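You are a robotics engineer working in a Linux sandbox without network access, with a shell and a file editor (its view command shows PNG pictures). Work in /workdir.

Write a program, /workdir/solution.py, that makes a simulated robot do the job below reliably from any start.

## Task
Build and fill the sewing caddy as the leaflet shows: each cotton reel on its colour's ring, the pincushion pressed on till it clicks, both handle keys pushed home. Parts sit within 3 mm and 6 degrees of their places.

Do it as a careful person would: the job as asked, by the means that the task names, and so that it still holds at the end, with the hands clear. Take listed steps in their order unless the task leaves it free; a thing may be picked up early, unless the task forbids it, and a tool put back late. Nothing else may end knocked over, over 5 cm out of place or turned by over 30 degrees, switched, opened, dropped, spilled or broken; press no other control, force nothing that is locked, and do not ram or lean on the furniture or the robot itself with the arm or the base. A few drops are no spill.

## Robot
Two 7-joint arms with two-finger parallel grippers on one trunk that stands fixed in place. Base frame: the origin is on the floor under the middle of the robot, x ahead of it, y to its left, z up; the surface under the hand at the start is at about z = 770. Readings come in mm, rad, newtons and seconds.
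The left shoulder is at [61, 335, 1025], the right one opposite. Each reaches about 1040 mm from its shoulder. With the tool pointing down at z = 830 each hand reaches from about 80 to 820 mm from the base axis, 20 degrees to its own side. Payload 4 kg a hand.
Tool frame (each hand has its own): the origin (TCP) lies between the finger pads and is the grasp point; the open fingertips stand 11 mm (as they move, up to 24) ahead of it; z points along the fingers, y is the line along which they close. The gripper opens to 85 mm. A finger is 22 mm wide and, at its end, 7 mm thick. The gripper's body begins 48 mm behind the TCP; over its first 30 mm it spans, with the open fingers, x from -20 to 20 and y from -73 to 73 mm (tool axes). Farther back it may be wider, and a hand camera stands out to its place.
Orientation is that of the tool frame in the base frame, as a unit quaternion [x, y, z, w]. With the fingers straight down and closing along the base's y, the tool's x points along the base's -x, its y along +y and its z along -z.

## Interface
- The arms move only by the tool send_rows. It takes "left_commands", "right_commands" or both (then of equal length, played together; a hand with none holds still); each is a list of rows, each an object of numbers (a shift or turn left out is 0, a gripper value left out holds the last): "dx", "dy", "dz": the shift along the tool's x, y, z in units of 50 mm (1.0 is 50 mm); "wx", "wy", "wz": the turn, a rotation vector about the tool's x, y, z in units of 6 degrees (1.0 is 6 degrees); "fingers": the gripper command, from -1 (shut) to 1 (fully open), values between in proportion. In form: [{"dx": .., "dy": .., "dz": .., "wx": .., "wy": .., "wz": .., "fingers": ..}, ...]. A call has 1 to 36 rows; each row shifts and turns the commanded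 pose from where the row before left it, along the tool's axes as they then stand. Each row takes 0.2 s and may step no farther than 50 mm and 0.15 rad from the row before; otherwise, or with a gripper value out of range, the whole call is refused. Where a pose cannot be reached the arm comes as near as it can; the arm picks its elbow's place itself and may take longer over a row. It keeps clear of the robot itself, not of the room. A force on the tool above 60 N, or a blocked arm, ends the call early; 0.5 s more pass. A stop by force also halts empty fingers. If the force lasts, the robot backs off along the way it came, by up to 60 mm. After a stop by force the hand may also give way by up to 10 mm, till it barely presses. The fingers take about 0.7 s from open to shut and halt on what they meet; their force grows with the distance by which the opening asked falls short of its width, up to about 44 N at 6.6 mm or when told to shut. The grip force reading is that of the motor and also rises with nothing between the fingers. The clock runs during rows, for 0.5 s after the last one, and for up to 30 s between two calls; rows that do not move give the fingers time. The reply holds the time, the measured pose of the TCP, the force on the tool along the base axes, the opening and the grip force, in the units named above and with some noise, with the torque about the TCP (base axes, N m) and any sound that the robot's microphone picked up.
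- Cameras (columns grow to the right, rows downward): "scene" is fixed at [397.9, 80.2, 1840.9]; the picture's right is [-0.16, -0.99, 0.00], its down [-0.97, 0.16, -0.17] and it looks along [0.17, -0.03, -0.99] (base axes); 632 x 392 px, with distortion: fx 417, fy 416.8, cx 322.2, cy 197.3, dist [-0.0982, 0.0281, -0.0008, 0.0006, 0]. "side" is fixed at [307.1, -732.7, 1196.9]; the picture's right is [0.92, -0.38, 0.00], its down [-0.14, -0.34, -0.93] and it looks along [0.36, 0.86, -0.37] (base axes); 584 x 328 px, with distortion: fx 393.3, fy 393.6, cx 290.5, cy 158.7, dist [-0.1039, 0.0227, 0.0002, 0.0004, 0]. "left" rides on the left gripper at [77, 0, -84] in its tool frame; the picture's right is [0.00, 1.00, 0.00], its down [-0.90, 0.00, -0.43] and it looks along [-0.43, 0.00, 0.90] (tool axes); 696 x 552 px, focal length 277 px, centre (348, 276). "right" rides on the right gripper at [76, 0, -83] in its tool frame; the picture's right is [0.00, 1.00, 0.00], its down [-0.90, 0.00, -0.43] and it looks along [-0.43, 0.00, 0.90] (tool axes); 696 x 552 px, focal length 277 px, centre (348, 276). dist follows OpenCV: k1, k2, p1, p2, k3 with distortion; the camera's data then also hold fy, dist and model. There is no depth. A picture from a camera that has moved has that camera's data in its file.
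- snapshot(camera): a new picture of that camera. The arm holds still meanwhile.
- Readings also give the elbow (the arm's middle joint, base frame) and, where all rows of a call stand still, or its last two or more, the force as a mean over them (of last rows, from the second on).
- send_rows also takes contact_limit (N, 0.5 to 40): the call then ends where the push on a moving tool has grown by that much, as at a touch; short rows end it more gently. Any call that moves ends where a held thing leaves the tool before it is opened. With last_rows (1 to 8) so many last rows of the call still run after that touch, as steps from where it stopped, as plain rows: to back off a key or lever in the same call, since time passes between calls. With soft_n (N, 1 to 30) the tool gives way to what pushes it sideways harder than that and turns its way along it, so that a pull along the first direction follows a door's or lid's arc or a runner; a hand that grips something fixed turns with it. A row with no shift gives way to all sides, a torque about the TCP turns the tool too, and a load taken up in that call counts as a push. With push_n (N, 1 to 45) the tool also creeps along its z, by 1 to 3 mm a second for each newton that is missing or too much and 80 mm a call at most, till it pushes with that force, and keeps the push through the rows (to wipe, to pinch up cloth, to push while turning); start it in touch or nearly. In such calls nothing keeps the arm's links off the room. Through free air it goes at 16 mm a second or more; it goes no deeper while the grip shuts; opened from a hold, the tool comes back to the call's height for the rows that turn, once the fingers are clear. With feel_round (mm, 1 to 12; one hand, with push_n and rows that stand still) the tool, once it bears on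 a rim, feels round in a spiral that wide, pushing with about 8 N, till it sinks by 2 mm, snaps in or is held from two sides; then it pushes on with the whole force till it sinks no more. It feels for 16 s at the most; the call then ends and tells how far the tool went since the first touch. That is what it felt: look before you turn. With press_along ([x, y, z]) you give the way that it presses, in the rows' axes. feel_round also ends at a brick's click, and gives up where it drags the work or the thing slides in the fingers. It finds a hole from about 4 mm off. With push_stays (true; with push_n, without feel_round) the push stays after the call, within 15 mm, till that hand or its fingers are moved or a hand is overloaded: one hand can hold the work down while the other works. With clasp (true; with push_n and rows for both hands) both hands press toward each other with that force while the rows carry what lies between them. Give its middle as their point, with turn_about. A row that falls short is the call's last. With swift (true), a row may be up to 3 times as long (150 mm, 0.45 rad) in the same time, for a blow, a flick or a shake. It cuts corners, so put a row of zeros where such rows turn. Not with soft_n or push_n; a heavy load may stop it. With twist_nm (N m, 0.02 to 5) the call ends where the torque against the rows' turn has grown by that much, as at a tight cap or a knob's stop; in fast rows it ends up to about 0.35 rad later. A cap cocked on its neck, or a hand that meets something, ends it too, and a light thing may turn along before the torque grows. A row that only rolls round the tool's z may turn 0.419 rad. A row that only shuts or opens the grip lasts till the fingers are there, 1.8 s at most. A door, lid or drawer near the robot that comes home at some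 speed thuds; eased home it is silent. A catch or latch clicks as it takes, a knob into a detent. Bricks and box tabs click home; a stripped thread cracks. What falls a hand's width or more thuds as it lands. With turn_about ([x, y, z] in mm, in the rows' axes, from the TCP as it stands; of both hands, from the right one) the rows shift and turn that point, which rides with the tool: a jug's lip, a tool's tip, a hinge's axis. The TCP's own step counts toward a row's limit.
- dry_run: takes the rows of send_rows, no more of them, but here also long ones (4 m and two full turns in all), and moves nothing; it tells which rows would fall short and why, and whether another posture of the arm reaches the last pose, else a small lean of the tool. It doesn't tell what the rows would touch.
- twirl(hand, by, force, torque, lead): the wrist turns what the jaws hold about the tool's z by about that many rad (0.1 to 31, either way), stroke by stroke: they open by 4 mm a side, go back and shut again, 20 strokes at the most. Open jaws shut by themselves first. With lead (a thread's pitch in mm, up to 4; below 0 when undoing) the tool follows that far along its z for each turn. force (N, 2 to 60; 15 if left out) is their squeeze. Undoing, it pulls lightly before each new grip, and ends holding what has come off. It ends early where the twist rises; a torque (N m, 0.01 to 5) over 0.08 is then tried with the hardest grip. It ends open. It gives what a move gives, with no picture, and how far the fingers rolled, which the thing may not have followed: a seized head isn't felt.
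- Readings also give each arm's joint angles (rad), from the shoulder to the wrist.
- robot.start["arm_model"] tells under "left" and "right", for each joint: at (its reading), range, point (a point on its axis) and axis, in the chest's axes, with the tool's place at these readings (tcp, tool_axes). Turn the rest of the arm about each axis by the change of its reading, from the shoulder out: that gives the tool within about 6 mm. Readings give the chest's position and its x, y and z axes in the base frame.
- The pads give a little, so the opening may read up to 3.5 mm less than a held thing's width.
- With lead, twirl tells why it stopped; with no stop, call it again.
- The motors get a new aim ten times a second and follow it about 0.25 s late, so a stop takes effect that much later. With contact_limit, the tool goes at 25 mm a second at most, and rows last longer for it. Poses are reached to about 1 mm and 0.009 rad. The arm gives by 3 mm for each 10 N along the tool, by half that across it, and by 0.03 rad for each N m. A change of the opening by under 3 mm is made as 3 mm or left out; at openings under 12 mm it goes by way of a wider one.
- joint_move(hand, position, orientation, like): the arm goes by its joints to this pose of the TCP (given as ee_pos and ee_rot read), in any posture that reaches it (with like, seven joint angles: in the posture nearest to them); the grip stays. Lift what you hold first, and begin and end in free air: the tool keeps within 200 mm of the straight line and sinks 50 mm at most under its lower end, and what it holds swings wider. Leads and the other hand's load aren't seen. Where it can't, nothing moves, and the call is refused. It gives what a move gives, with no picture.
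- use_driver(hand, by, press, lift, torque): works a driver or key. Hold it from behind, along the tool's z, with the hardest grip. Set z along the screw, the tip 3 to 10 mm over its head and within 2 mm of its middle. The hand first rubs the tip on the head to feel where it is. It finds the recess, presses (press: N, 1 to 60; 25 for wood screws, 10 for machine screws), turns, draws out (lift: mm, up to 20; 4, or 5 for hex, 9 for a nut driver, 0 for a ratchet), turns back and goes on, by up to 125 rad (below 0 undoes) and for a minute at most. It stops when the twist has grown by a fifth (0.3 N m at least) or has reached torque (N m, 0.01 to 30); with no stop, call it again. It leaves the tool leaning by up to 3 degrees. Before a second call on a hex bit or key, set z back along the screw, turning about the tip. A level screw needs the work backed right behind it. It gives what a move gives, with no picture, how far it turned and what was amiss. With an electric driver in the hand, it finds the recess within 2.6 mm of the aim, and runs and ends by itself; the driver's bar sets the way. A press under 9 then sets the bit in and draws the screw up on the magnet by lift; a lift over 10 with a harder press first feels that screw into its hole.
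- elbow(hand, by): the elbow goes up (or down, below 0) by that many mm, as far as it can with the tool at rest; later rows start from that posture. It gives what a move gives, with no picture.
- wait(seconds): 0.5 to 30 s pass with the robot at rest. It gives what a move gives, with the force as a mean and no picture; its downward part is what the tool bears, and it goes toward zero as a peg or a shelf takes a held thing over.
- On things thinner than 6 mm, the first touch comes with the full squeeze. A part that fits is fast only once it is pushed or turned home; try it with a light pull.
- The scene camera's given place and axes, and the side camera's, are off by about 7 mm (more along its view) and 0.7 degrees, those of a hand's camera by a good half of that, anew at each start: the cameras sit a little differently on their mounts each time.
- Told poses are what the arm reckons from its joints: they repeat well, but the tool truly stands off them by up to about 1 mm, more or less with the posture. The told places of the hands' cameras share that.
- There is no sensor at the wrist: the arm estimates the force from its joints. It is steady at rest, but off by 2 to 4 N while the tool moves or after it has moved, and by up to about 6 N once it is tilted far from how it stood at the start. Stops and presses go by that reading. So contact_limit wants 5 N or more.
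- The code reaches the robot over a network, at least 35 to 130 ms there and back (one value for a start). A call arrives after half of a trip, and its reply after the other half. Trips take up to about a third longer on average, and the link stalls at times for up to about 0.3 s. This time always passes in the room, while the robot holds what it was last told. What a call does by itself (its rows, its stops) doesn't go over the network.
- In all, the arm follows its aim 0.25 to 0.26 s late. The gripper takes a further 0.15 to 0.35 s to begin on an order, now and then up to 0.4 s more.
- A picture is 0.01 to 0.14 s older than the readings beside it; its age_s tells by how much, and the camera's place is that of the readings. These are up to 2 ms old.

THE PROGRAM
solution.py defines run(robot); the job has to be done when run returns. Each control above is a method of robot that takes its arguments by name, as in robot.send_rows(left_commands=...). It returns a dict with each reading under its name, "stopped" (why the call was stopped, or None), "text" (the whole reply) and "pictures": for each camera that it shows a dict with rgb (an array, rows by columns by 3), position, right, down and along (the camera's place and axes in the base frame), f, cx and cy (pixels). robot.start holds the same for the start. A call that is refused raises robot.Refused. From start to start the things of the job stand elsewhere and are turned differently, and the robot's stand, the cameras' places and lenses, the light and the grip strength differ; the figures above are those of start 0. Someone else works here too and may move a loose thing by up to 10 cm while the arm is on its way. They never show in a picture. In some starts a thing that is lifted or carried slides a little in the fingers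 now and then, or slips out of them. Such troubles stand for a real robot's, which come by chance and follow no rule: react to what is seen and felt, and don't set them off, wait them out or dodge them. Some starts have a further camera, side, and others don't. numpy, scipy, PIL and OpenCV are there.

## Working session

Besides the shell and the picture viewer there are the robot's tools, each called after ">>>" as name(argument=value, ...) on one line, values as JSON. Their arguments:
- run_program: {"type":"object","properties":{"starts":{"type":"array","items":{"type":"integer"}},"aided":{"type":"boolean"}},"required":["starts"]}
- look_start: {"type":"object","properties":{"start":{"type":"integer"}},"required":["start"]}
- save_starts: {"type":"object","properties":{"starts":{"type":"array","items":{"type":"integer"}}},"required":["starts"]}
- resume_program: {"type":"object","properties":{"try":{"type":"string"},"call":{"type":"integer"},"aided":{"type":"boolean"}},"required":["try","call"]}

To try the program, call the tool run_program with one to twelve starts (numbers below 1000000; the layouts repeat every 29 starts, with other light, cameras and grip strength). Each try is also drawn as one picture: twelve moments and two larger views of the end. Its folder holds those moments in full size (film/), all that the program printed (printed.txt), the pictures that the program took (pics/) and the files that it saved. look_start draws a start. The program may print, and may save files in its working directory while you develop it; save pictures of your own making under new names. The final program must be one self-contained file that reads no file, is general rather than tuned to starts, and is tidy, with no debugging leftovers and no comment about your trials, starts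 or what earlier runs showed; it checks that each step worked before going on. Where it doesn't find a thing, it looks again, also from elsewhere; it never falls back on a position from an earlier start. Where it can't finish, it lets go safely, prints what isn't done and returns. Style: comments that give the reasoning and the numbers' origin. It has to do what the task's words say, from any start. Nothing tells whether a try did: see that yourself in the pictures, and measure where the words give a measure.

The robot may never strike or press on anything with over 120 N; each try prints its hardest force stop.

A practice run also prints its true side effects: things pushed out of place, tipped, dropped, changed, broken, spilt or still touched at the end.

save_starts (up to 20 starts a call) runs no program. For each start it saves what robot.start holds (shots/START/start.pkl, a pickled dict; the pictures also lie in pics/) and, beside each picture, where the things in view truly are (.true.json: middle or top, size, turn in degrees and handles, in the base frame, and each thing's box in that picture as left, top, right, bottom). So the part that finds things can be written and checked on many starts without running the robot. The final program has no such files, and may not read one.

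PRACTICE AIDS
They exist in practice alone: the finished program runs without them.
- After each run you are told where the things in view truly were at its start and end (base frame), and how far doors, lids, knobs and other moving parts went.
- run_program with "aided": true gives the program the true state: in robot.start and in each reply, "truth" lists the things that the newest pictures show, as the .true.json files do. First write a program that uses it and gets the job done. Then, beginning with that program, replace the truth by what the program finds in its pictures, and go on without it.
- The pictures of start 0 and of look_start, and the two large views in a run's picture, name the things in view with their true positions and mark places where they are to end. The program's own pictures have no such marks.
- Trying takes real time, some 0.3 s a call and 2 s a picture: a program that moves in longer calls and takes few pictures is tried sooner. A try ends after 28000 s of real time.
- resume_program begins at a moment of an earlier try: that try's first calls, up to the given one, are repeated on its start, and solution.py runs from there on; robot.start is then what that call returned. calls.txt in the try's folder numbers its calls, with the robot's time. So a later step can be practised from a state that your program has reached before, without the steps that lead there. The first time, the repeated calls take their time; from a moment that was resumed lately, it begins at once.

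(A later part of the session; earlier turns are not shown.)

```bash
cd /workdir; ls; ls runs | tail; cat runs/009_start0/log.txt; cat runs/009_start0/printed.txt; cat runs/009_start0/calls.txt; wc -l src/*
```

```text
ba.py
build.sh
dev.py
ef.py
explib.py
geo.py
kin.py
m1.py
m1x.py
m2.py
m3.py
m4.py
m5.py
m6.py
m7.py
mont.py
ortho.py
pics
runs
shots
solution.py
src
start0
t1.py
t2.py
t3.py
tmp
003_start0
004_start0
005_start0
006_start0
007_start0
008_start0
009_start0
   . l 18  [ 445.9  107.9 1046.9] err [-1.1  0.1 -0.4] 54.90 F [2.6 0.2 0.2] w 85.3 0.1 room 28 elb 360 q [1.4 1.2 2.1 3.1] t 3.1 2 ['left hand out of reach, approached as far as the arm can: row 12 (row 12: joint 6, 7 at its end (1 is at the shoulder); short by 1.0 mm and 0.122 rad)']
   . r 18  [ 410.9 -205.8 1111.7] err [-0.2 -0.1  0. ] 0.40 F [ 1.6 -0.7  0.8] w 85.3 0.0 room 44 elb 48 q [1.5 0.1 1.5 0.2] t 7.3 4 
   . r 10  [ 440.2 -230.7 1080.2] err [-0.  -0.7  0.2] 0.38 F [0.9 0.4 1.7] w 85.3 0.0 room 111 elb 49 q [ 2.   0.1  0.8 -0.3] t 9.9 7 
   view 0 right
   . l 17  [ 444.2  107.8 1046. ] err [   4.2 -122.2  -34. ] 100.12 F [ 2.1 -0.5 -0.8] w 85.3 0.1 room 29 elb 361 q [1.4 1.2 2.  3.1] t 11.0 8 ['left hand out of reach, approached as far as the arm can: row 1 (row 1: joint 6, 7 at its end (1 is at the shoulder); short by 8.0 mm and 0.105 rad)']
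END real 8.44 cpu 1.0
Not done: the left hand didn't get there: it fell short
1 3.1 s send_rows
2 7.3 s send_rows
3 9.9 s send_rows
4 10.0 s snapshot
5 11.0 s send_rows
  185 src/a_geometry.py
  137 src/b_kit.py
  251 src/c_vision.py
  136 src/d_arm.py
   75 src/e_steps.py
  168 src/f_room.py
  163 src/g_look.py
  213 src/h_job.py
   33 src/z_dev.py
 1361 total
```

```bash
cd /workdir; cat src/a_geometry.py src/b_kit.py
```

```text
"""Builds and fills the sewing caddy in the order of its leaflet.

Every part is known by its shape.  Its pose comes from fitting the shape's edges to the hand
cameras' pictures.  One hand carries a part, the other watches it from the side, so that the part
is lined up with its seat as it lies in the fingers at that moment.  Units: mm, degrees, newtons.
"""
import itertools
import math
from dataclasses import dataclass, field

import cv2
import numpy as np
from scipy.optimize import linear_sum_assignment
from scipy.spatial.transform import Rotation

UP = np.array([0.0, 0.0, 1.0])


class Trouble(Exception):
    """A step did not work; the message says what was seen or felt."""


# ---------------------------------------------------------------- poses (4 x 4 matrices)

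def frame(x=0.0, y=0.0, z=0.0, yaw=0.0, pitch=0.0, roll=0.0):
    """A pose: turned about z, then about its new y, then about its new x."""
    pose = np.eye(4)
    pose[:3, :3] = Rotation.from_euler("ZYX", [yaw, pitch, roll], degrees=True).as_matrix()
    pose[:3, 3] = x, y, z
    return pose


def twist(step):
    """The pose that shifts by step[:3] and turns by the rotation vector step[3:] (rad)."""
    pose = np.eye(4)
    pose[:3, :3] = Rotation.from_rotvec(step[3:]).as_matrix()
    pose[:3, 3] = step[:3]
    return pose


def inverse(pose):
    back = np.eye(4)
    back[:3, :3] = pose[:3, :3].T
    back[:3, 3] = -pose[:3, :3].T @ pose[:3, 3]
    return back


def carry(pose, points):
    return np.asarray(points, float) @ pose[:3, :3].T + pose[:3, 3]


def shifted(pose, shift):
    moved = pose.copy()
    moved[:3, 3] += shift
    return moved


def unit(vectors):
    return vectors / (np.linalg.norm(vectors, axis=-1, keepdims=True) + 1e-12)


def turn_between(a, b):
    """The rotation vector (rad, in a's axes) that takes pose a to pose b."""
    return Rotation.from_matrix(a[:3, :3].T @ b[:3, :3]).as_rotvec()


def angle_between(a, b):
    cosine = (np.sum(a[:3, :3] * b[:3, :3]) - 1) / 2
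    return math.degrees(math.acos(min(1.0, max(-1.0, cosine))))


def distance(a, b):
    return float(np.linalg.norm(a[:3, 3] - b[:3, 3]))


def wrap(degrees):
    return (degrees + 180) % 360 - 180


def tool(heading, tilt, place=(0, 0, 0)):
    """A hand with its closing axis level and its camera on the side that heading names.

    With tilt 0 the fingers point straight down; a positive tilt swings them toward the heading.
    """
    return frame(*place, yaw=heading, pitch=-tilt, roll=180)


def heading_of(pose):
    return math.degrees(math.atan2(pose[0, 1], -pose[1, 1]))


# ---------------------------------------------------------------- solids

class Solids:
    """Boxes and cylinders, for clearances and lines of sight."""

    def __init__(self, poses=(), halves=(), rounds=()):
        self.poses = np.array(poses, float).reshape(-1, 4, 4)
        self.halves = np.array(halves, float).reshape(-1, 3)
        self.rounds = np.array(rounds, bool)

    def __add__(self, other):
        return Solids(np.concatenate([self.poses, other.poses]),
                      np.concatenate([self.halves, other.halves]),
                      np.concatenate([self.rounds, other.rounds]))

    def at(self, pose):
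        return Solids(pose @ self.poses, self.halves, self.rounds)

    def gap(self, points, most=40.0):
        """The least distance of the points from the solids (below 0 inside), up to most."""
        centres, axes = self.poses[:, :3, 3], self.poses[:, :3, :3]
        extents = np.einsum("nij,nj->ni", np.abs(axes), self.halves) + most
        near = np.all((centres + extents > points.min(0)) & (centres - extents < points.max(0)), 1)
        least = most
        for i in np.flatnonzero(near):
            out = np.abs((points - centres[i]) @ axes[i])
            if self.rounds[i]:
                out[:, 0], out[:, 1] = np.hypot(out[:, 0], out[:, 1]), 0
            out -= self.halves[i]
            worst = np.maximum(np.maximum(out[:, 0], out[:, 1]), out[:, 2])
            if worst.min() < 0:
                least = min(least, worst.min())
            elif worst.min() < least:
                least = min(least, np.linalg.norm(np.maximum(out[worst < least], 0), axis=1).min())
        return float(least)

    def hide(self, eye, points, grow=-0.3):
        """Which points the solids hide from the eye; shrunk a little, none hides its own edges."""
        hidden = np.zeros(len(points), bool)
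        rays = points - eye
        lengths = np.linalg.norm(rays, axis=1)
        rays = rays / lengths[:, None]
        for pose, half, is_round in zip(self.poses, self.halves + grow, self.rounds):
            offset = pose[:3, 3] - eye
            passing = np.flatnonzero(offset @ offset - (rays @ offset) ** 2 < half @ half)
            if not len(passing):
                continue
            start, ways = -offset @ pose[:3, :3], rays[passing] @ pose[:3, :3] + 1e-9
            first, last = (-half - start) / ways, (half - start) / ways
            enter, leave = np.minimum(first, last).max(1), np.maximum(first, last).min(1)
            if is_round:
                a, b = np.sum(ways[:, :2] ** 2, 1), ways[:, :2] @ start[:2]
                root = np.sqrt(np.maximum(b * b - a * (start[:2] @ start[:2] - half[0] ** 2), 0))
                enter, leave = np.maximum(enter, (-b - root) / a), np.minimum(leave, (root - b) / a)
            hidden[passing] |= (enter < leave) & (enter > 0) & (enter < lengths[passing])
        return hidden

    def skin(self, spacing):
        """Points on the surfaces; large solids get fewer."""
        points = []
        for pose, half, is_round in zip(self.poses, self.halves, self.rounds):
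            step = max(spacing, np.sort(half)[1] / 2)
            ticks = [np.linspace(-h, h, math.ceil(2 * h / step) + 1) for h in half]
            grid = np.stack(np.meshgrid(*ticks), -1).reshape(-1, 3)
            grid = grid[np.any(np.abs(grid) > half - 1e-6, 1)]
            if is_round:
                grid[:, :2] = unit(grid[:, :2]) * np.abs(grid[:, :2]).max(1, keepdims=True)
            points.append(carry(pose, grid))
        return np.vstack(points)


def box(x0, x1, y0, y1, z0, z1):
    centre = frame((x0 + x1) / 2, (y0 + y1) / 2, (z0 + z1) / 2)
    return Solids([centre], [np.abs([x1 - x0, y1 - y0, z1 - z0]) / 2], [False])


def cylinder(radius, z0, z1, x=0.0, y=0.0):
    return Solids([frame(x, y, (z0 + z1) / 2)], [(radius, radius, (z1 - z0) / 2)], [True])


def strut(a, b, half_x, half_y, is_round=False):
    """A solid from point a to point b; its x axis stays as near to the frame's x as it can."""
    a, b = np.array(a, float), np.array(b, float)
    along = unit(b - a)
    across = unit(np.cross(along, [1, 0, 1e-6]))
    pose = np.eye(4)
    pose[:3] = np.column_stack([np.cross(across, along), across, along, (a + b) / 2])
    return Solids([pose], [(half_x, half_y, np.linalg.norm(b - a) / 2)], [is_round])


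def joined(solids):
    return sum(solids, Solids())


# ---------------------------------------------------------------- shapes
# An edge is a list of samples: place (3 numbers) and direction (3 numbers).

def line(a, b):
    a, b = np.array(a, float), np.array(b, float)
    length = np.linalg.norm(b - a)
    # Samples keep off the corners, where the picture's edge bends.
    trim = min(2.0, 0.3 * length) / length
    along = np.linspace(trim, 1 - trim, max(2, round(1.6 * length ** 0.6)))[:, None]
    return np.hstack([a + along * (b - a), np.tile((b - a) / length, (len(along), 1))])


def outline(corners):
    return np.vstack([line(a, b) for a, b in zip(corners, corners[1:] + corners[:1])])


def rectangle(x0, x1, y0, y1, z):
    return outline([(x0, y0, z), (x1, y0, z), (x1, y1, z), (x0, y1, z)])


def block(x0, x1, y0, y1, z0, z1):
    posts = [line((x, y, z0), (x, y, z1)) for x in (x0, x1) for y in (y0, y1)]
    return np.vstack(posts + [rectangle(x0, x1, y0, y1, z) for z in (z0, z1)])


def circle(radius, z, x=0.0, y=0.0):
    angles = np.linspace(0, 2 * np.pi, round(8 + 1.2 * radius), endpoint=False)
    cos, sin, zero = np.cos(angles), np.sin(angles), 0 * angles
    return np.column_stack([x + radius * cos, y + radius * sin, z + zero, -sin, cos, zero])


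@dataclass(eq=False)
class Shape:
    """What a thing looks like and the room it takes, in its own frame."""
    solids: Solids
    edges: list
    flanks: list = field(default_factory=list)    # round sides: (radius, z, radius, z)
    alike: list = field(default_factory=lambda: [np.eye(4)])    # turns that leave it the same

    def __post_init__(self):
        self.edges = np.vstack(self.edges)
        self.skin = self.solids.skin(4.0)
        self.middle = (self.skin.min(0) + self.skin.max(0)) / 2

    def samples(self, pose, eye):
        """Edge samples in the room, with the outlines of round sides as the eye sees them."""
        edges = [self.edges]
        x, y, _ = carry(inverse(pose), eye)
        for r0, z0, r1, z1 in self.flanks:
            if math.hypot(x, y) > 1.2 * r0:
                for side in (-1, 1):
                    angle = math.atan2(y, x) + side * math.acos(r0 / math.hypot(x, y))
                    cos, sin = math.cos(angle), math.sin(angle)
                    edges.append(line((r0 * cos, r0 * sin, z0), (r1 * cos, r1 * sin, z1)))
        edges = np.vstack(edges)
        return carry(pose, edges[:, :3]), edges[:, 3:] @ pose[:3, :3].T


# The kit's dimensions, measured in close pictures of it.  A part's frame lies in the middle of
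# its foot with z up; that of the base or of a rack in the middle of its top face.
ROUND = [frame(yaw=yaw) for yaw in range(0, 360, 10)]
TWO_WAYS = [frame(), frame(yaw=180)]

RING_X, RING_Y = (96, 48, 0, -48, -96), 47.0
POST_Y, POCKET_FLOOR, MORTISE_X, SLOT_X = -36.4, -16.0, 122.2, 36.3
SHOULDER_Z = 120 - 26    # an upright's shoulders over the base: its length less the mortise's depth

BASE = Shape(
    box(-140, 140, -78, 78, -36, -16) + box(-140, 140, -4.1, 78, -17, 0)
    + box(-140, 140, -78, -68.7, -17, 0) + box(104, 140, -78, 0, -17, 0)
    + box(-140, -104, -78, 0, -17, 0),
    [block(-140, 140, -78, 78, -36, 0), rectangle(-104, 104, -68.7, -4.1, 0)]
    + [circle(radius, 0, x, RING_Y) for x in RING_X for radius in (20.5, 12.3)]
    + [rectangle(x - 7.2, x + 7.2, -17.3, 16.7, 0) for x in (-MORTISE_X, MORTISE_X)])

REEL_RACK = Shape(box(-110, 110, -130, 130, -24, 0), [block(-110, 110, -130, 130, -24, 0)])
WOOD_RACK = Shape(
    box(-100, 100, -130, 130, -26, 0) + box(44, 92, -86, -74, 0, 10) + box(44, 92, 74, 86, 0, 10),
    [block(-100, 100, -130, 130, -26, 0)]
    + [rectangle(x - 7.2, x + 7.2, 68, 102, 0) for x in (-70, -10)])

DIVIDER = Shape(box(-2.5, 2.5, -36.5, 36.5, 0, 36), [block(-2.5, 2.5, -36.5, 36.5, 0, 36)],
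                alike=TWO_WAYS)
RIBBON = Shape(cylinder(22.2, 0, 22), [circle(22.2, 22), circle(22.2, 0), circle(5.5, 22)],
               [(21.5, 2, 21.5, 20)], ROUND)
THIMBLE = Shape(cylinder(9.6, 0, 12) + cylinder(8.2, 11, 24), [circle(9.8, 0), circle(7, 24)],
                [(9.8, 0, 8.6, 20)], ROUND)
CUSHION = Shape(cylinder(22, 0, 28) + cylinder(19.5, 27, 40) + cylinder(13, 39, 47),
                [circle(22, 0), circle(22, 28)], [(22, 0, 22, 28)], ROUND)
PIN = Shape(cylinder(3, 0, 85), [circle(2.6, 0.5), circle(2.6, 84.5)], [(3, 2, 3, 83)], ROUND)
REEL = Shape(cylinder(15, 0, 3.5) + cylinder(14.3, 3, 47) + cylinder(15, 46.5, 50),
             [circle(15, 0), circle(15, 50), circle(14.8, 3.5), circle(15, 46.5), circle(4.5, 50)],
             [(14.3, 4, 14.3, 46)], ROUND)
UPRIGHT = Shape(
    box(-6, 6, -16, 16, 0, 120) + box(-6, 6, -10, 10, 119, 150),
    [rectangle(-6, 6, -16, 16, 0), rectangle(-4.5, 4.5, -8.5, 8.5, 150)]
    + [line((x, y, 0), (x, y, 120)) for x in (-6, 6) for y in (-16, 16)]
    + [line((x, y, 120), (x, y, 148)) for x in (-6, 6) for y in (-10, 10)]
    + [rectangle(-6, 6, 10 * side, 16 * side, 120) for side in (-1, 1)]
    + [outline([(x, -4.3, 132), (x, 4.3, 132), (x, 4.3, 138.5), (x, -4.3, 138.5)]) for x in (-6, 6)],
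    alike=TWO_WAYS)
BAR = Shape(box(-148, 148, -17, 17, 0, 12),
            [block(-148, 148, -17, 17, 0, 12)]
            + [rectangle(x - 6.3, x + 6.3, -10.3, 10.3, 12) for x in (-122, 122)], alike=TWO_WAYS)
# The key's frame lies under the middle of its head; the shank points along x.
KEY = Shape(box(-8, 8, -8, 8, 0, 15) + box(7, 28, -4, 4, 0, 6) + box(27, 32, -2.5, 2.5, 1.5, 4.5),
            [block(-8, 8, -8, 8, 0, 15), line((32, -2.5, 3), (32, 2.5, 3))]
            + [line((8, y, z), (28, y, z)) for y in (-4, 4) for z in (0, 6)])


def fingertip(width):
    """How far the fingertips stand ahead of the TCP: 11 mm open, 24 shut, on a 57.5 mm link."""
    return math.sqrt(57.5 ** 2 - (width / 2 - 5.7) ** 2) - 33


def hand_solids(width):
    """The gripper at this opening with its cameras and the wrist, in the tool frame."""
    pad, tip = width / 2, fingertip(width)
    swing = math.radians(40) - math.asin((pad - 5.7) / 57.5)
    crank = 30.6 + 31.7 * math.cos(swing - 0.12), -83.5 + 31.7 * math.sin(swing - 0.12)
    parts = [box(-15, 15, -17, 17, -70, -48), box(-15, 15, -37, 37, -105, -58),
             cylinder(38, -150, -102), cylinder(42, -330, -149), box(-56, -33, -16, 16, -125, -82),
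             box(62, 100, -14, 14, -118, -86), box(38, 70, -8, 8, -128, -104),
             box(38, 84, -47, 47, -168, -135)]
    for side in (-1, 1):
        knuckle = np.array([0, side * (pad + 25.5), tip - 51])
        elbow = np.array([0, side * crank[0], crank[1]])
        overhang = 4 * unit(knuckle - elbow)
        parts += [box(-11, 11, side * pad, side * (pad + 7), tip - 37.5, tip),
                  box(-7.5, 7.5, side * (pad + 6), side * (pad + 13), tip - 45, tip - 6),
                  strut((0, side * (pad + 10), tip - 33), knuckle, 7.5, 6),
                  strut(knuckle + overhang, elbow - overhang, 13.5, 6),
                  strut(elbow, (0, side * 30.6, -83.5), 8, 6),
                  strut((0, side * (pad + 7.5), tip - 40), (0, side * 13.2, -77.5), 19.5, 6)]
    return joined(parts)
```

```bash
cd /workdir; cat src/c_vision.py src/d_arm.py
```

```text
# ---------------------------------------------------------------- seeing

class Thing:
    """Something with a pose.  It rides on its parent: a rack, the base, a hand or nothing."""

    def __init__(self, name, shape, local, parent=None):
        self.name, self.shape, self.local, self.parent = name, shape, local, parent

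    @property
    def pose(self):
        return self.local if self.parent is None else self.parent.pose @ self.local

    def put(self, pose, parent):
        self.parent = parent
        self.local = pose if parent is None else inverse(parent.pose) @ pose

    def solids(self):
        return self.shape.solids.at(self.pose)

    def middle(self):
        return carry(self.pose, self.shape.middle)


@dataclass
class Sighting:
    """Where the edge samples of one thing were found in one picture."""
    view: "View"
    thing: Thing
    points: np.ndarray      # in the thing's frame
    found: np.ndarray       # pixels
    normals: np.ndarray
    strength: np.ndarray    # 0 where there is no edge, 1 for a clear one


class Camera:
    """A hand camera at a tool pose.  Its own pose has x to the right, y down and z along the view."""

    parent = None

    def __init__(self, arm, tool_pose, robot):
        self.arm, self.tool, self.robot = arm, tool_pose, robot
        self.local = tool_pose @ arm.mount
        self.focal, self.centre, self.size = arm.lens

    @property
    def pose(self):
        return self.local

    @property
    def eye(self):
        return self.local[:3, 3]

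    def project(self, points):
        seen = (points - self.eye) @ self.local[:3, :3]
        return seen[..., :2] / np.maximum(seen[..., 2:], 1) * self.focal + self.centre

    def shows(self, points, solids):
        pixels = self.project(points)
        shown = np.all((pixels > 5) & (pixels < self.size - 6), 1)
        shown[shown] = ~solids.hide(self.eye, points[shown])
        # The robot's outline is a strong edge of its own: keep 1 mm off it.
        shown[shown] = ~self.robot.hide(self.eye, points[shown], grow=1.0)
        return shown

    def visible_edges(self, thing, solids):
        points, ways = thing.shape.samples(thing.pose, self.eye)
        # An edge that points at the camera has no direction in the picture.
        shown = self.shows(points, solids) & (np.abs(np.sum(unit(points - self.eye) * ways, 1)) < 0.97)
        return points[shown], ways[shown]


class View(Camera):
    """The picture that a hand's camera takes now."""

    def __init__(self, arm):
        super().__init__(arm, arm.pose, arm.solids() + arm.other.solids())
        rgb = arm.robot.snapshot(camera=arm.side)["pictures"][arm.side]["rgb"]
        self.rgb = rgb  #dev
        rgb = np.minimum(rgb / np.percentile(rgb, 99.8), 1).astype(np.float32)
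        self.lab = cv2.GaussianBlur(cv2.cvtColor(rgb, cv2.COLOR_RGB2Lab), (0, 0), 0.6)
        keep_view(self)  #dev

    @staticmethod
    def read(image, pixels):
        pixels = pixels.astype(np.float32)
        return cv2.remap(image, pixels[..., 0], pixels[..., 1], cv2.INTER_LINEAR)

    def sight(self, thing, solids, reach):
        """Looks across each edge sample, up to reach pixels either way, for a step in colour."""
        points, ways = self.visible_edges(thing, solids)
        if not len(points):
            return None
        pixels = self.project(points)
        along = unit(self.project(points + 0.1 * ways) - pixels)
        normals = np.column_stack([-along[:, 1], along[:, 0]])
        offsets = np.arange(-reach - 1, reach + 1.01, 0.25)
        across = pixels[:, None] + normals[:, None] * offsets[:, None]
        profile = sum(self.read(self.lab, across + k * along[:, None]) for k in (-1.5, -0.5, 0.5, 1.5))
        slope = np.linalg.norm(profile[:, 6:] - profile[:, :-6], axis=2) / 6    # Lab per pixel
        before, here, after, offsets = slope[:, :-2], slope[:, 1:-1], slope[:, 2:], offsets[4:-4]
        peaks = np.where((here >= after) & (here > before), here, 0)
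        best = np.arange(len(points)), np.argmax(peaks * np.exp(-0.7 * (offsets / reach) ** 2), 1)
        bend = np.minimum(before[best] - 2 * here[best] + after[best], -1e-6)
        offset = offsets[best[1]] + 0.125 * np.clip((before[best] - after[best]) / bend, -1, 1)
        # Wood grain and noise stay under about 1.2 a pixel; a plain edge has 5 or more.
        strength = np.clip((peaks[best] - 1.2) / 4, 0, 1)
        return Sighting(self, thing, carry(inverse(thing.pose), points),
                        pixels + normals * offset[:, None], normals, strength)

    def colour(self, points, solids):
        """The median Lab colour of those of the points that are in sight, or None."""
        points = points[self.shows(points, solids)]
        return np.median(self.read(self.lab, self.project(points)[None])[0], 0) if len(points) > 3 else None

    def edge_field(self, blur, explained):
        """Each pixel's edge as a vector at twice its angle, so that either contrast counts alike."""
        gx, gy = (cv2.Sobel(self.lab, cv2.CV_32F, *order, scale=0.125) for order in ((1, 0), (0, 1)))
        vector = np.dstack([np.sum(gx * gx - gy * gy, 2), np.sum(2 * gx * gy, 2)])
        power = np.linalg.norm(vector, axis=2, keepdims=True)
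        vector *= np.clip((np.sqrt(power) - 1) / 4, 0, 1) / (power + 1e-6)
        coarse = np.stack(np.meshgrid(*[np.arange(2, n, 4) for n in self.size]), -1)
        rays = np.dstack([(coarse - self.centre) / self.focal, np.ones(coarse.shape[:2])])
        covered = self.robot.hide(self.eye, carry(self.pose, 600 * rays.reshape(-1, 3)), grow=2.0)
        mask = cv2.resize(covered.reshape(coarse.shape[:2]).astype(np.uint8), tuple(self.size))
        for points, ways in explained:
            for a, b in zip(self.project(points - 4 * ways), self.project(points + 4 * ways)):
                cv2.line(mask, tuple(a.round().astype(int)), tuple(b.round().astype(int)), 1, 3)
        vector[mask > 0] = 0
        return cv2.GaussianBlur(vector, (0, 0), blur)


@dataclass
class Freedom:
    """Lets a fit move things or views together, by about shift (mm) and turn (degrees).

    Both hold for the three axes of pivot, a frame given in the members' own.
    """
    members: list
    shift: tuple
    turn: tuple
    pivot: np.ndarray = field(default_factory=frame)
    moved: np.ndarray = field(default_factory=lambda: np.zeros(6))

    def spread(self):
        return np.concatenate([np.ones(3) * self.shift, np.ones(3) * np.radians(self.turn)]) + 1e-6

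    def move(self, step):
        self.moved = self.moved + step
        for member in self.members:
            member.local = member.local @ self.pivot @ twist(step) @ inverse(self.pivot)


def solids_of(things):
    return joined(thing.solids() for thing in things)


def misfit(sighting):
    """The samples' places, their distances (pixels) from the edges and those distances' slopes."""
    view, normals = sighting.view, sighting.normals
    points = carry(sighting.thing.pose, sighting.points)
    seen = (points - view.eye) @ view.pose[:3, :3]
    errors = np.sum((view.project(points) - sighting.found) * normals, 1)
    slopes = np.column_stack([normals, -np.sum(normals * seen[:, :2], 1) / seen[:, 2]])
    return points, errors, (slopes * view.focal / seen[:, 2:]) @ view.pose[:3, :3].T


def fit(views, things, freedoms, scene, reaches=(4, 2, 1.25)):
    """Moves what the freedoms allow until the things' edges lie on those in the pictures.

    The scene's things may hide edges.  Returns the covariance of the freedoms.
    """
    spread = np.concatenate([freedom.spread() for freedom in freedoms])
    for reach in reaches:
        solids = solids_of(scene)
        sightings = [view.sight(thing, solids, reach) for view in views for thing in things]
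        for _ in range(4):
            normal = np.diag(spread ** -2)
            pull = np.concatenate([freedom.moved for freedom in freedoms]) / spread ** 2
            for sighting in filter(None, sightings):
                points, errors, slopes = misfit(sighting)
                jacobian = np.zeros((len(points), len(freedoms), 6))
                for k, freedom in enumerate(freedoms):
                    for member, sign in ((sighting.view, -1), (sighting.thing, 1), (sighting.thing.parent, 1)):
                        if member in freedom.members:
                            pivot = member.pose @ freedom.pivot
                            jacobian[:, k, :3] += sign * slopes @ pivot[:3, :3]
                            jacobian[:, k, 3:] += sign * np.cross(points - pivot[:3, 3], slopes) @ pivot[:3, :3]
                jacobian = jacobian.reshape(len(points), -1)
                # A sample is good to half a pixel; a Cauchy weight sets stray edges aside.
                weights = sighting.strength / (1 + (errors / (0.3 * reach)) ** 2) / 0.5 ** 2
                normal += (jacobian.T * weights) @ jacobian
                pull += jacobian.T @ (weights * errors)
            for freedom, step in zip(freedoms, -np.linalg.solve(normal, pull).reshape(-1, 6)):
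                freedom.move(step)
    return np.linalg.inv(normal)


def match(views, things, scene):
    """The share of the things' visible edge samples that the pictures bear out, and their number."""
    solids = solids_of(scene)
    sightings = filter(None, [view.sight(thing, solids, 1.5) for view in views for thing in things])
    borne = [np.minimum(2 * s.strength, 1) * np.exp(-(misfit(s)[1] / 0.9) ** 2) for s in sightings]
    borne = np.concatenate(borne + [[]])
    return (float(borne.mean()) if len(borne) else 0.0), len(borne)


def search(views, group, plane, rest, span, step, yaws, known=(), count=8):
    """The likeliest poses of group[0] as it slides and turns in a plane, the best first.

    The poses tried are plane @ frame(x, y, yaw=yaw) @ rest with x and y within span; the rest of
    the group rides on the first.  Edges of the known things are left out of the pictures.
    """
    thing, before = group[0], group[0].local
    thing.put(plane @ rest, thing.parent)
    radius = max(np.linalg.norm(carry(inverse(plane) @ t.pose, t.shape.skin)[:, :2], axis=1).max() for t in group)
    cells, border = np.ceil(np.array(span) / step).astype(int), math.ceil(radius / step) + 1
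    grid = np.stack(np.meshgrid(*[np.arange(-n, n + 1) * step for n in cells + border], 0, indexing="ij"), -1)
    grid = carry(plane, grid[:, :, 0])
    scores = np.zeros((len(yaws), *(2 * cells + 1)), np.float32)
    for view in views:
        blur = max(0.8, 0.6 * step * view.focal / np.linalg.norm(view.eye - plane[:3, 3]))
        edges = view.edge_field(blur, [view.visible_edges(t, solids_of(known)) for t in known])
        layers, maps = {}, {}
        for score, yaw in zip(scores, yaws):
            thing.put(plane @ frame(yaw=yaw) @ rest, thing.parent)
            points, ways = map(np.vstack, zip(*[t.shape.samples(t.pose, view.eye) for t in group]))
            shown = np.flatnonzero(~solids_of(group).hide(view.eye, points))
            shown = shown[::math.ceil(len(shown) / 250)]
            places = np.round(carry(inverse(plane), points[shown]) / step).astype(int)
            # One map for each height over the plane and each edge direction; a sample's part in
            # the score of all places is then a shifted copy of its map.
            for (i, j, level), way in zip(places, np.round(3 * ways[shown] @ plane[:3, :3])):
                way = max(tuple(way), tuple(-way))
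                if level not in layers:
                    layer = grid + level * step * plane[:3, 2]
                    layers[level] = layer, view.project(layer), view.read(edges, view.project(layer))
                if (level, way) not in maps:
                    layer, pixels, vectors = layers[level]
                    tx, ty = np.moveaxis(unit(view.project(layer + plane[:3, :3] @ way) - pixels), -1, 0)
                    maps[level, way] = (vectors[..., 0] * (ty * ty - tx * tx)
                                        - vectors[..., 1] * 2 * tx * ty).astype(np.float32) / len(shown)
                score += maps[level, way][border + i:, border + j:][:score.shape[0], :score.shape[1]]
    thing.local = before
    poses = []
    for _ in range(count):
        k, i, j = np.unravel_index(np.argmax(scores), scores.shape)
        poses.append(plane @ frame((i - cells[0]) * step, (j - cells[1]) * step, yaw=yaws[k]) @ rest)
        scores[max(k - 2, 0):k + 3, max(i - 2, 0):i + 3, max(j - 2, 0):j + 3] = -np.inf
    return poses


# ---------------------------------------------------------------- the arms

def between(a, b, length, angle, other_way=False):
    """Poses from a (left out) to b, at most length and angle apart.

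    The change of heading is made about the vertical, so that an upright load stays upright.
    """
    yaw = wrap(heading_of(b) - heading_of(a))
    if other_way:
        yaw -= math.copysign(360, yaw)
    rest = turn_between(a, frame(yaw=-yaw) @ b)
    count = math.ceil(max(distance(a, b) / length, (abs(yaw) + np.degrees(np.linalg.norm(rest))) / angle, 1))
    shares = np.arange(1, count + 1)[:, None] / count
    poses = np.tile(np.eye(4), (count, 1, 1))
    poses[:, :3, :3] = (Rotation.from_rotvec(shares * math.radians(yaw) * UP).as_matrix() @ a[:3, :3]
                        @ Rotation.from_rotvec(shares * rest).as_matrix())
    poses[:, :3, 3] = a[:3, 3] + shares * (b[:3, 3] - a[:3, 3])
    return list(poses)


class Arm:
    """One arm.  Each move starts from the measured pose, so it also takes out the last one's error."""

    def __init__(self, robot, side):
        self.robot, self.side = robot, side
        self.other = self.load = None
        self.outward = 1 if side == "left" else -1
        self.read(robot.start)
        model = robot.start["arm_model"][side]
        joints = np.array(model["point"] + [model["tcp"]]) @ np.array(robot.start["chest axes"])
        joints += robot.start["chest position"]
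        self.shoulder = np.append(joints[0, :2], joints[1, 2])
        self.upper, self.fore, self.wrist = np.linalg.norm(np.diff(joints[[1, 3, 5, 7]], axis=0), axis=1)
        camera, picture = np.eye(4), robot.start["pictures"][side]
        camera[:3, :3] = Rotation.from_matrix(np.column_stack(
            [picture[axis] for axis in ("right", "down", "along")])).as_matrix()
        camera[:3, 3] = picture["position"]
        self.mount = inverse(self.pose) @ camera
        # The given centre counts from the picture's corner, array indices from a pixel's middle.
        self.lens = (picture["f"], np.array([picture["cx"], picture["cy"]]) - 0.5,
                     np.array(picture["rgb"].shape[1::-1]))

    def read(self, reply):
        self.pose = np.eye(4)
        self.pose[:3, :3] = Rotation.from_quat(reply[self.side + "_ee_rot"]).as_matrix()
        self.pose[:3, 3] = reply[self.side + "_ee_pos"]
        self.force = np.array(reply[self.side + "_wrist_force"])
        self.elbow = np.array(reply[self.side + "_elbow"])
        self.joints = reply[self.side + "_joint angles"]
        self.width = min(max(reply[self.side + "_gripper_width"], 0.0), 85.4)

    def send(self, rows, **options):
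        """Plays the rows; returns why they were cut short, or None."""
        self.heard = ""
        for first in range(0, len(rows), 36):
            reply = self.robot.send_rows(**{self.side + "_commands": rows[first:first + 36]}, **options)
            self.read(reply)
            self.other.read(reply)
            self.heard += reply["text"]
            log_send(self, rows[first:first + 36], options, reply)  #dev
            if reply["stopped"]:
                return reply["stopped"]
        return None

    def follow(self, poses, opening=None, **options):
        rows = []
        self.goal = poses[-1]  #dev
        for a, b in zip([self.pose] + poses, poses):
            # A row counts in units of 50 mm and of 6 degrees.
            step = np.concatenate([(inverse(a) @ b)[:3, 3] / 50, np.degrees(turn_between(a, b)) / 6])
            rows.append(dict(zip(("dx", "dy", "dz", "wx", "wy", "wz"), step.tolist())))
        if opening is not None:
            rows[0]["fingers"] = min(opening / 42.5 - 1, 1.0)
        return self.send(rows, **options)

    def move(self, goal, step=10.0, **options):
        return self.follow(between(self.pose, goal, step, 3.0), **options)

    def settle(self, goal, within=0.25, tries=4):
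        """Joint friction leaves about half a millimetre of a move undone: ask again for the rest."""
        for _ in range(tries):
            stopped = self.move(goal, contact_limit=8)
            if stopped or (np.linalg.norm((self.pose - goal)[:2, 3]) < within
                           and angle_between(self.pose, goal) < 0.3):
                return stopped
        return None

    def grip(self, opening):
        self.send([{"fingers": min(opening / 42.5 - 1, 1.0)}])
        self.send([{}])

    def press(self, way, force, rows=4, **options):
        along = (self.pose[:3, :3].T @ way).tolist()
        return self.send([{}] * rows, push_n=force, press_along=along, **options)

    def solids(self):
        wrist = carry(self.pose, [0, 0, -self.wrist])
        return (hand_solids(self.width).at(self.pose) + strut(wrist, self.elbow, 45, 45, True)
                + strut(self.elbow, self.shoulder, 50, 50, True))

    def facing(self, point, heading, tilt, away):
        """The pose from which the camera has the point so far away, in the clear part of its picture."""
        pose = tool(heading, tilt)
        sight = pose[:3, :3] @ self.mount[:3, :3] @ unit(np.array([0, -0.35, 1]))
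        return shifted(pose, point - away * sight - pose[:3, :3] @ self.mount[:3, 3])

    def bearing(self, point):
        return math.degrees(math.atan2(point[1] - self.shoulder[1], point[0] - self.shoulder[0]))

    def posture(self, poses):
        """For each tool pose: the room left to the joints (below 0: out of reach), wrist and elbow.

        The elbow is taken to be up.  Room is in mm of reach, with 100 mm to a joint's radian.
        """
        poses = np.reshape(poses, (-1, 4, 4))
        fingers = poses[:, :3, 2]
        wrist = poses[:, :3, 3] - self.wrist * fingers
        span = np.linalg.norm(wrist - self.shoulder, axis=1, keepdims=True)
        out = (wrist - self.shoulder) / span
        hinge = unit(np.cross(UP, out))
        along = (self.upper ** 2 - self.fore ** 2 + span ** 2) / (2 * span)
        lift = np.sqrt(np.maximum(self.upper ** 2 - along ** 2, 0))
        elbow = self.shoulder + along * out + lift * np.cross(out, hinge)
        forearm = unit(wrist - elbow)
        bend = unit(np.cross(forearm, fingers))
        roll, flex, spin = (np.arccos(np.clip(np.sum(a * b, 1), -1, 1))
                            for a, b in ((hinge, bend), (forearm, fingers), (-bend, poses[:, :3, 1])))
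        # The wrist bends to 2.04 rad and rolls and spins to 3.05; straight, it would flip over.
        room = np.min([self.upper + self.fore - 12 - span[:, 0], span[:, 0] - 280, 100 * (1.95 - flex),
                       200 * (flex - 0.25), 100 * (2.2 - roll), 100 * (2.5 - spin)], 0)
        return room, wrist, elbow

    def room(self, poses):
        return self.posture(poses)[0]
```

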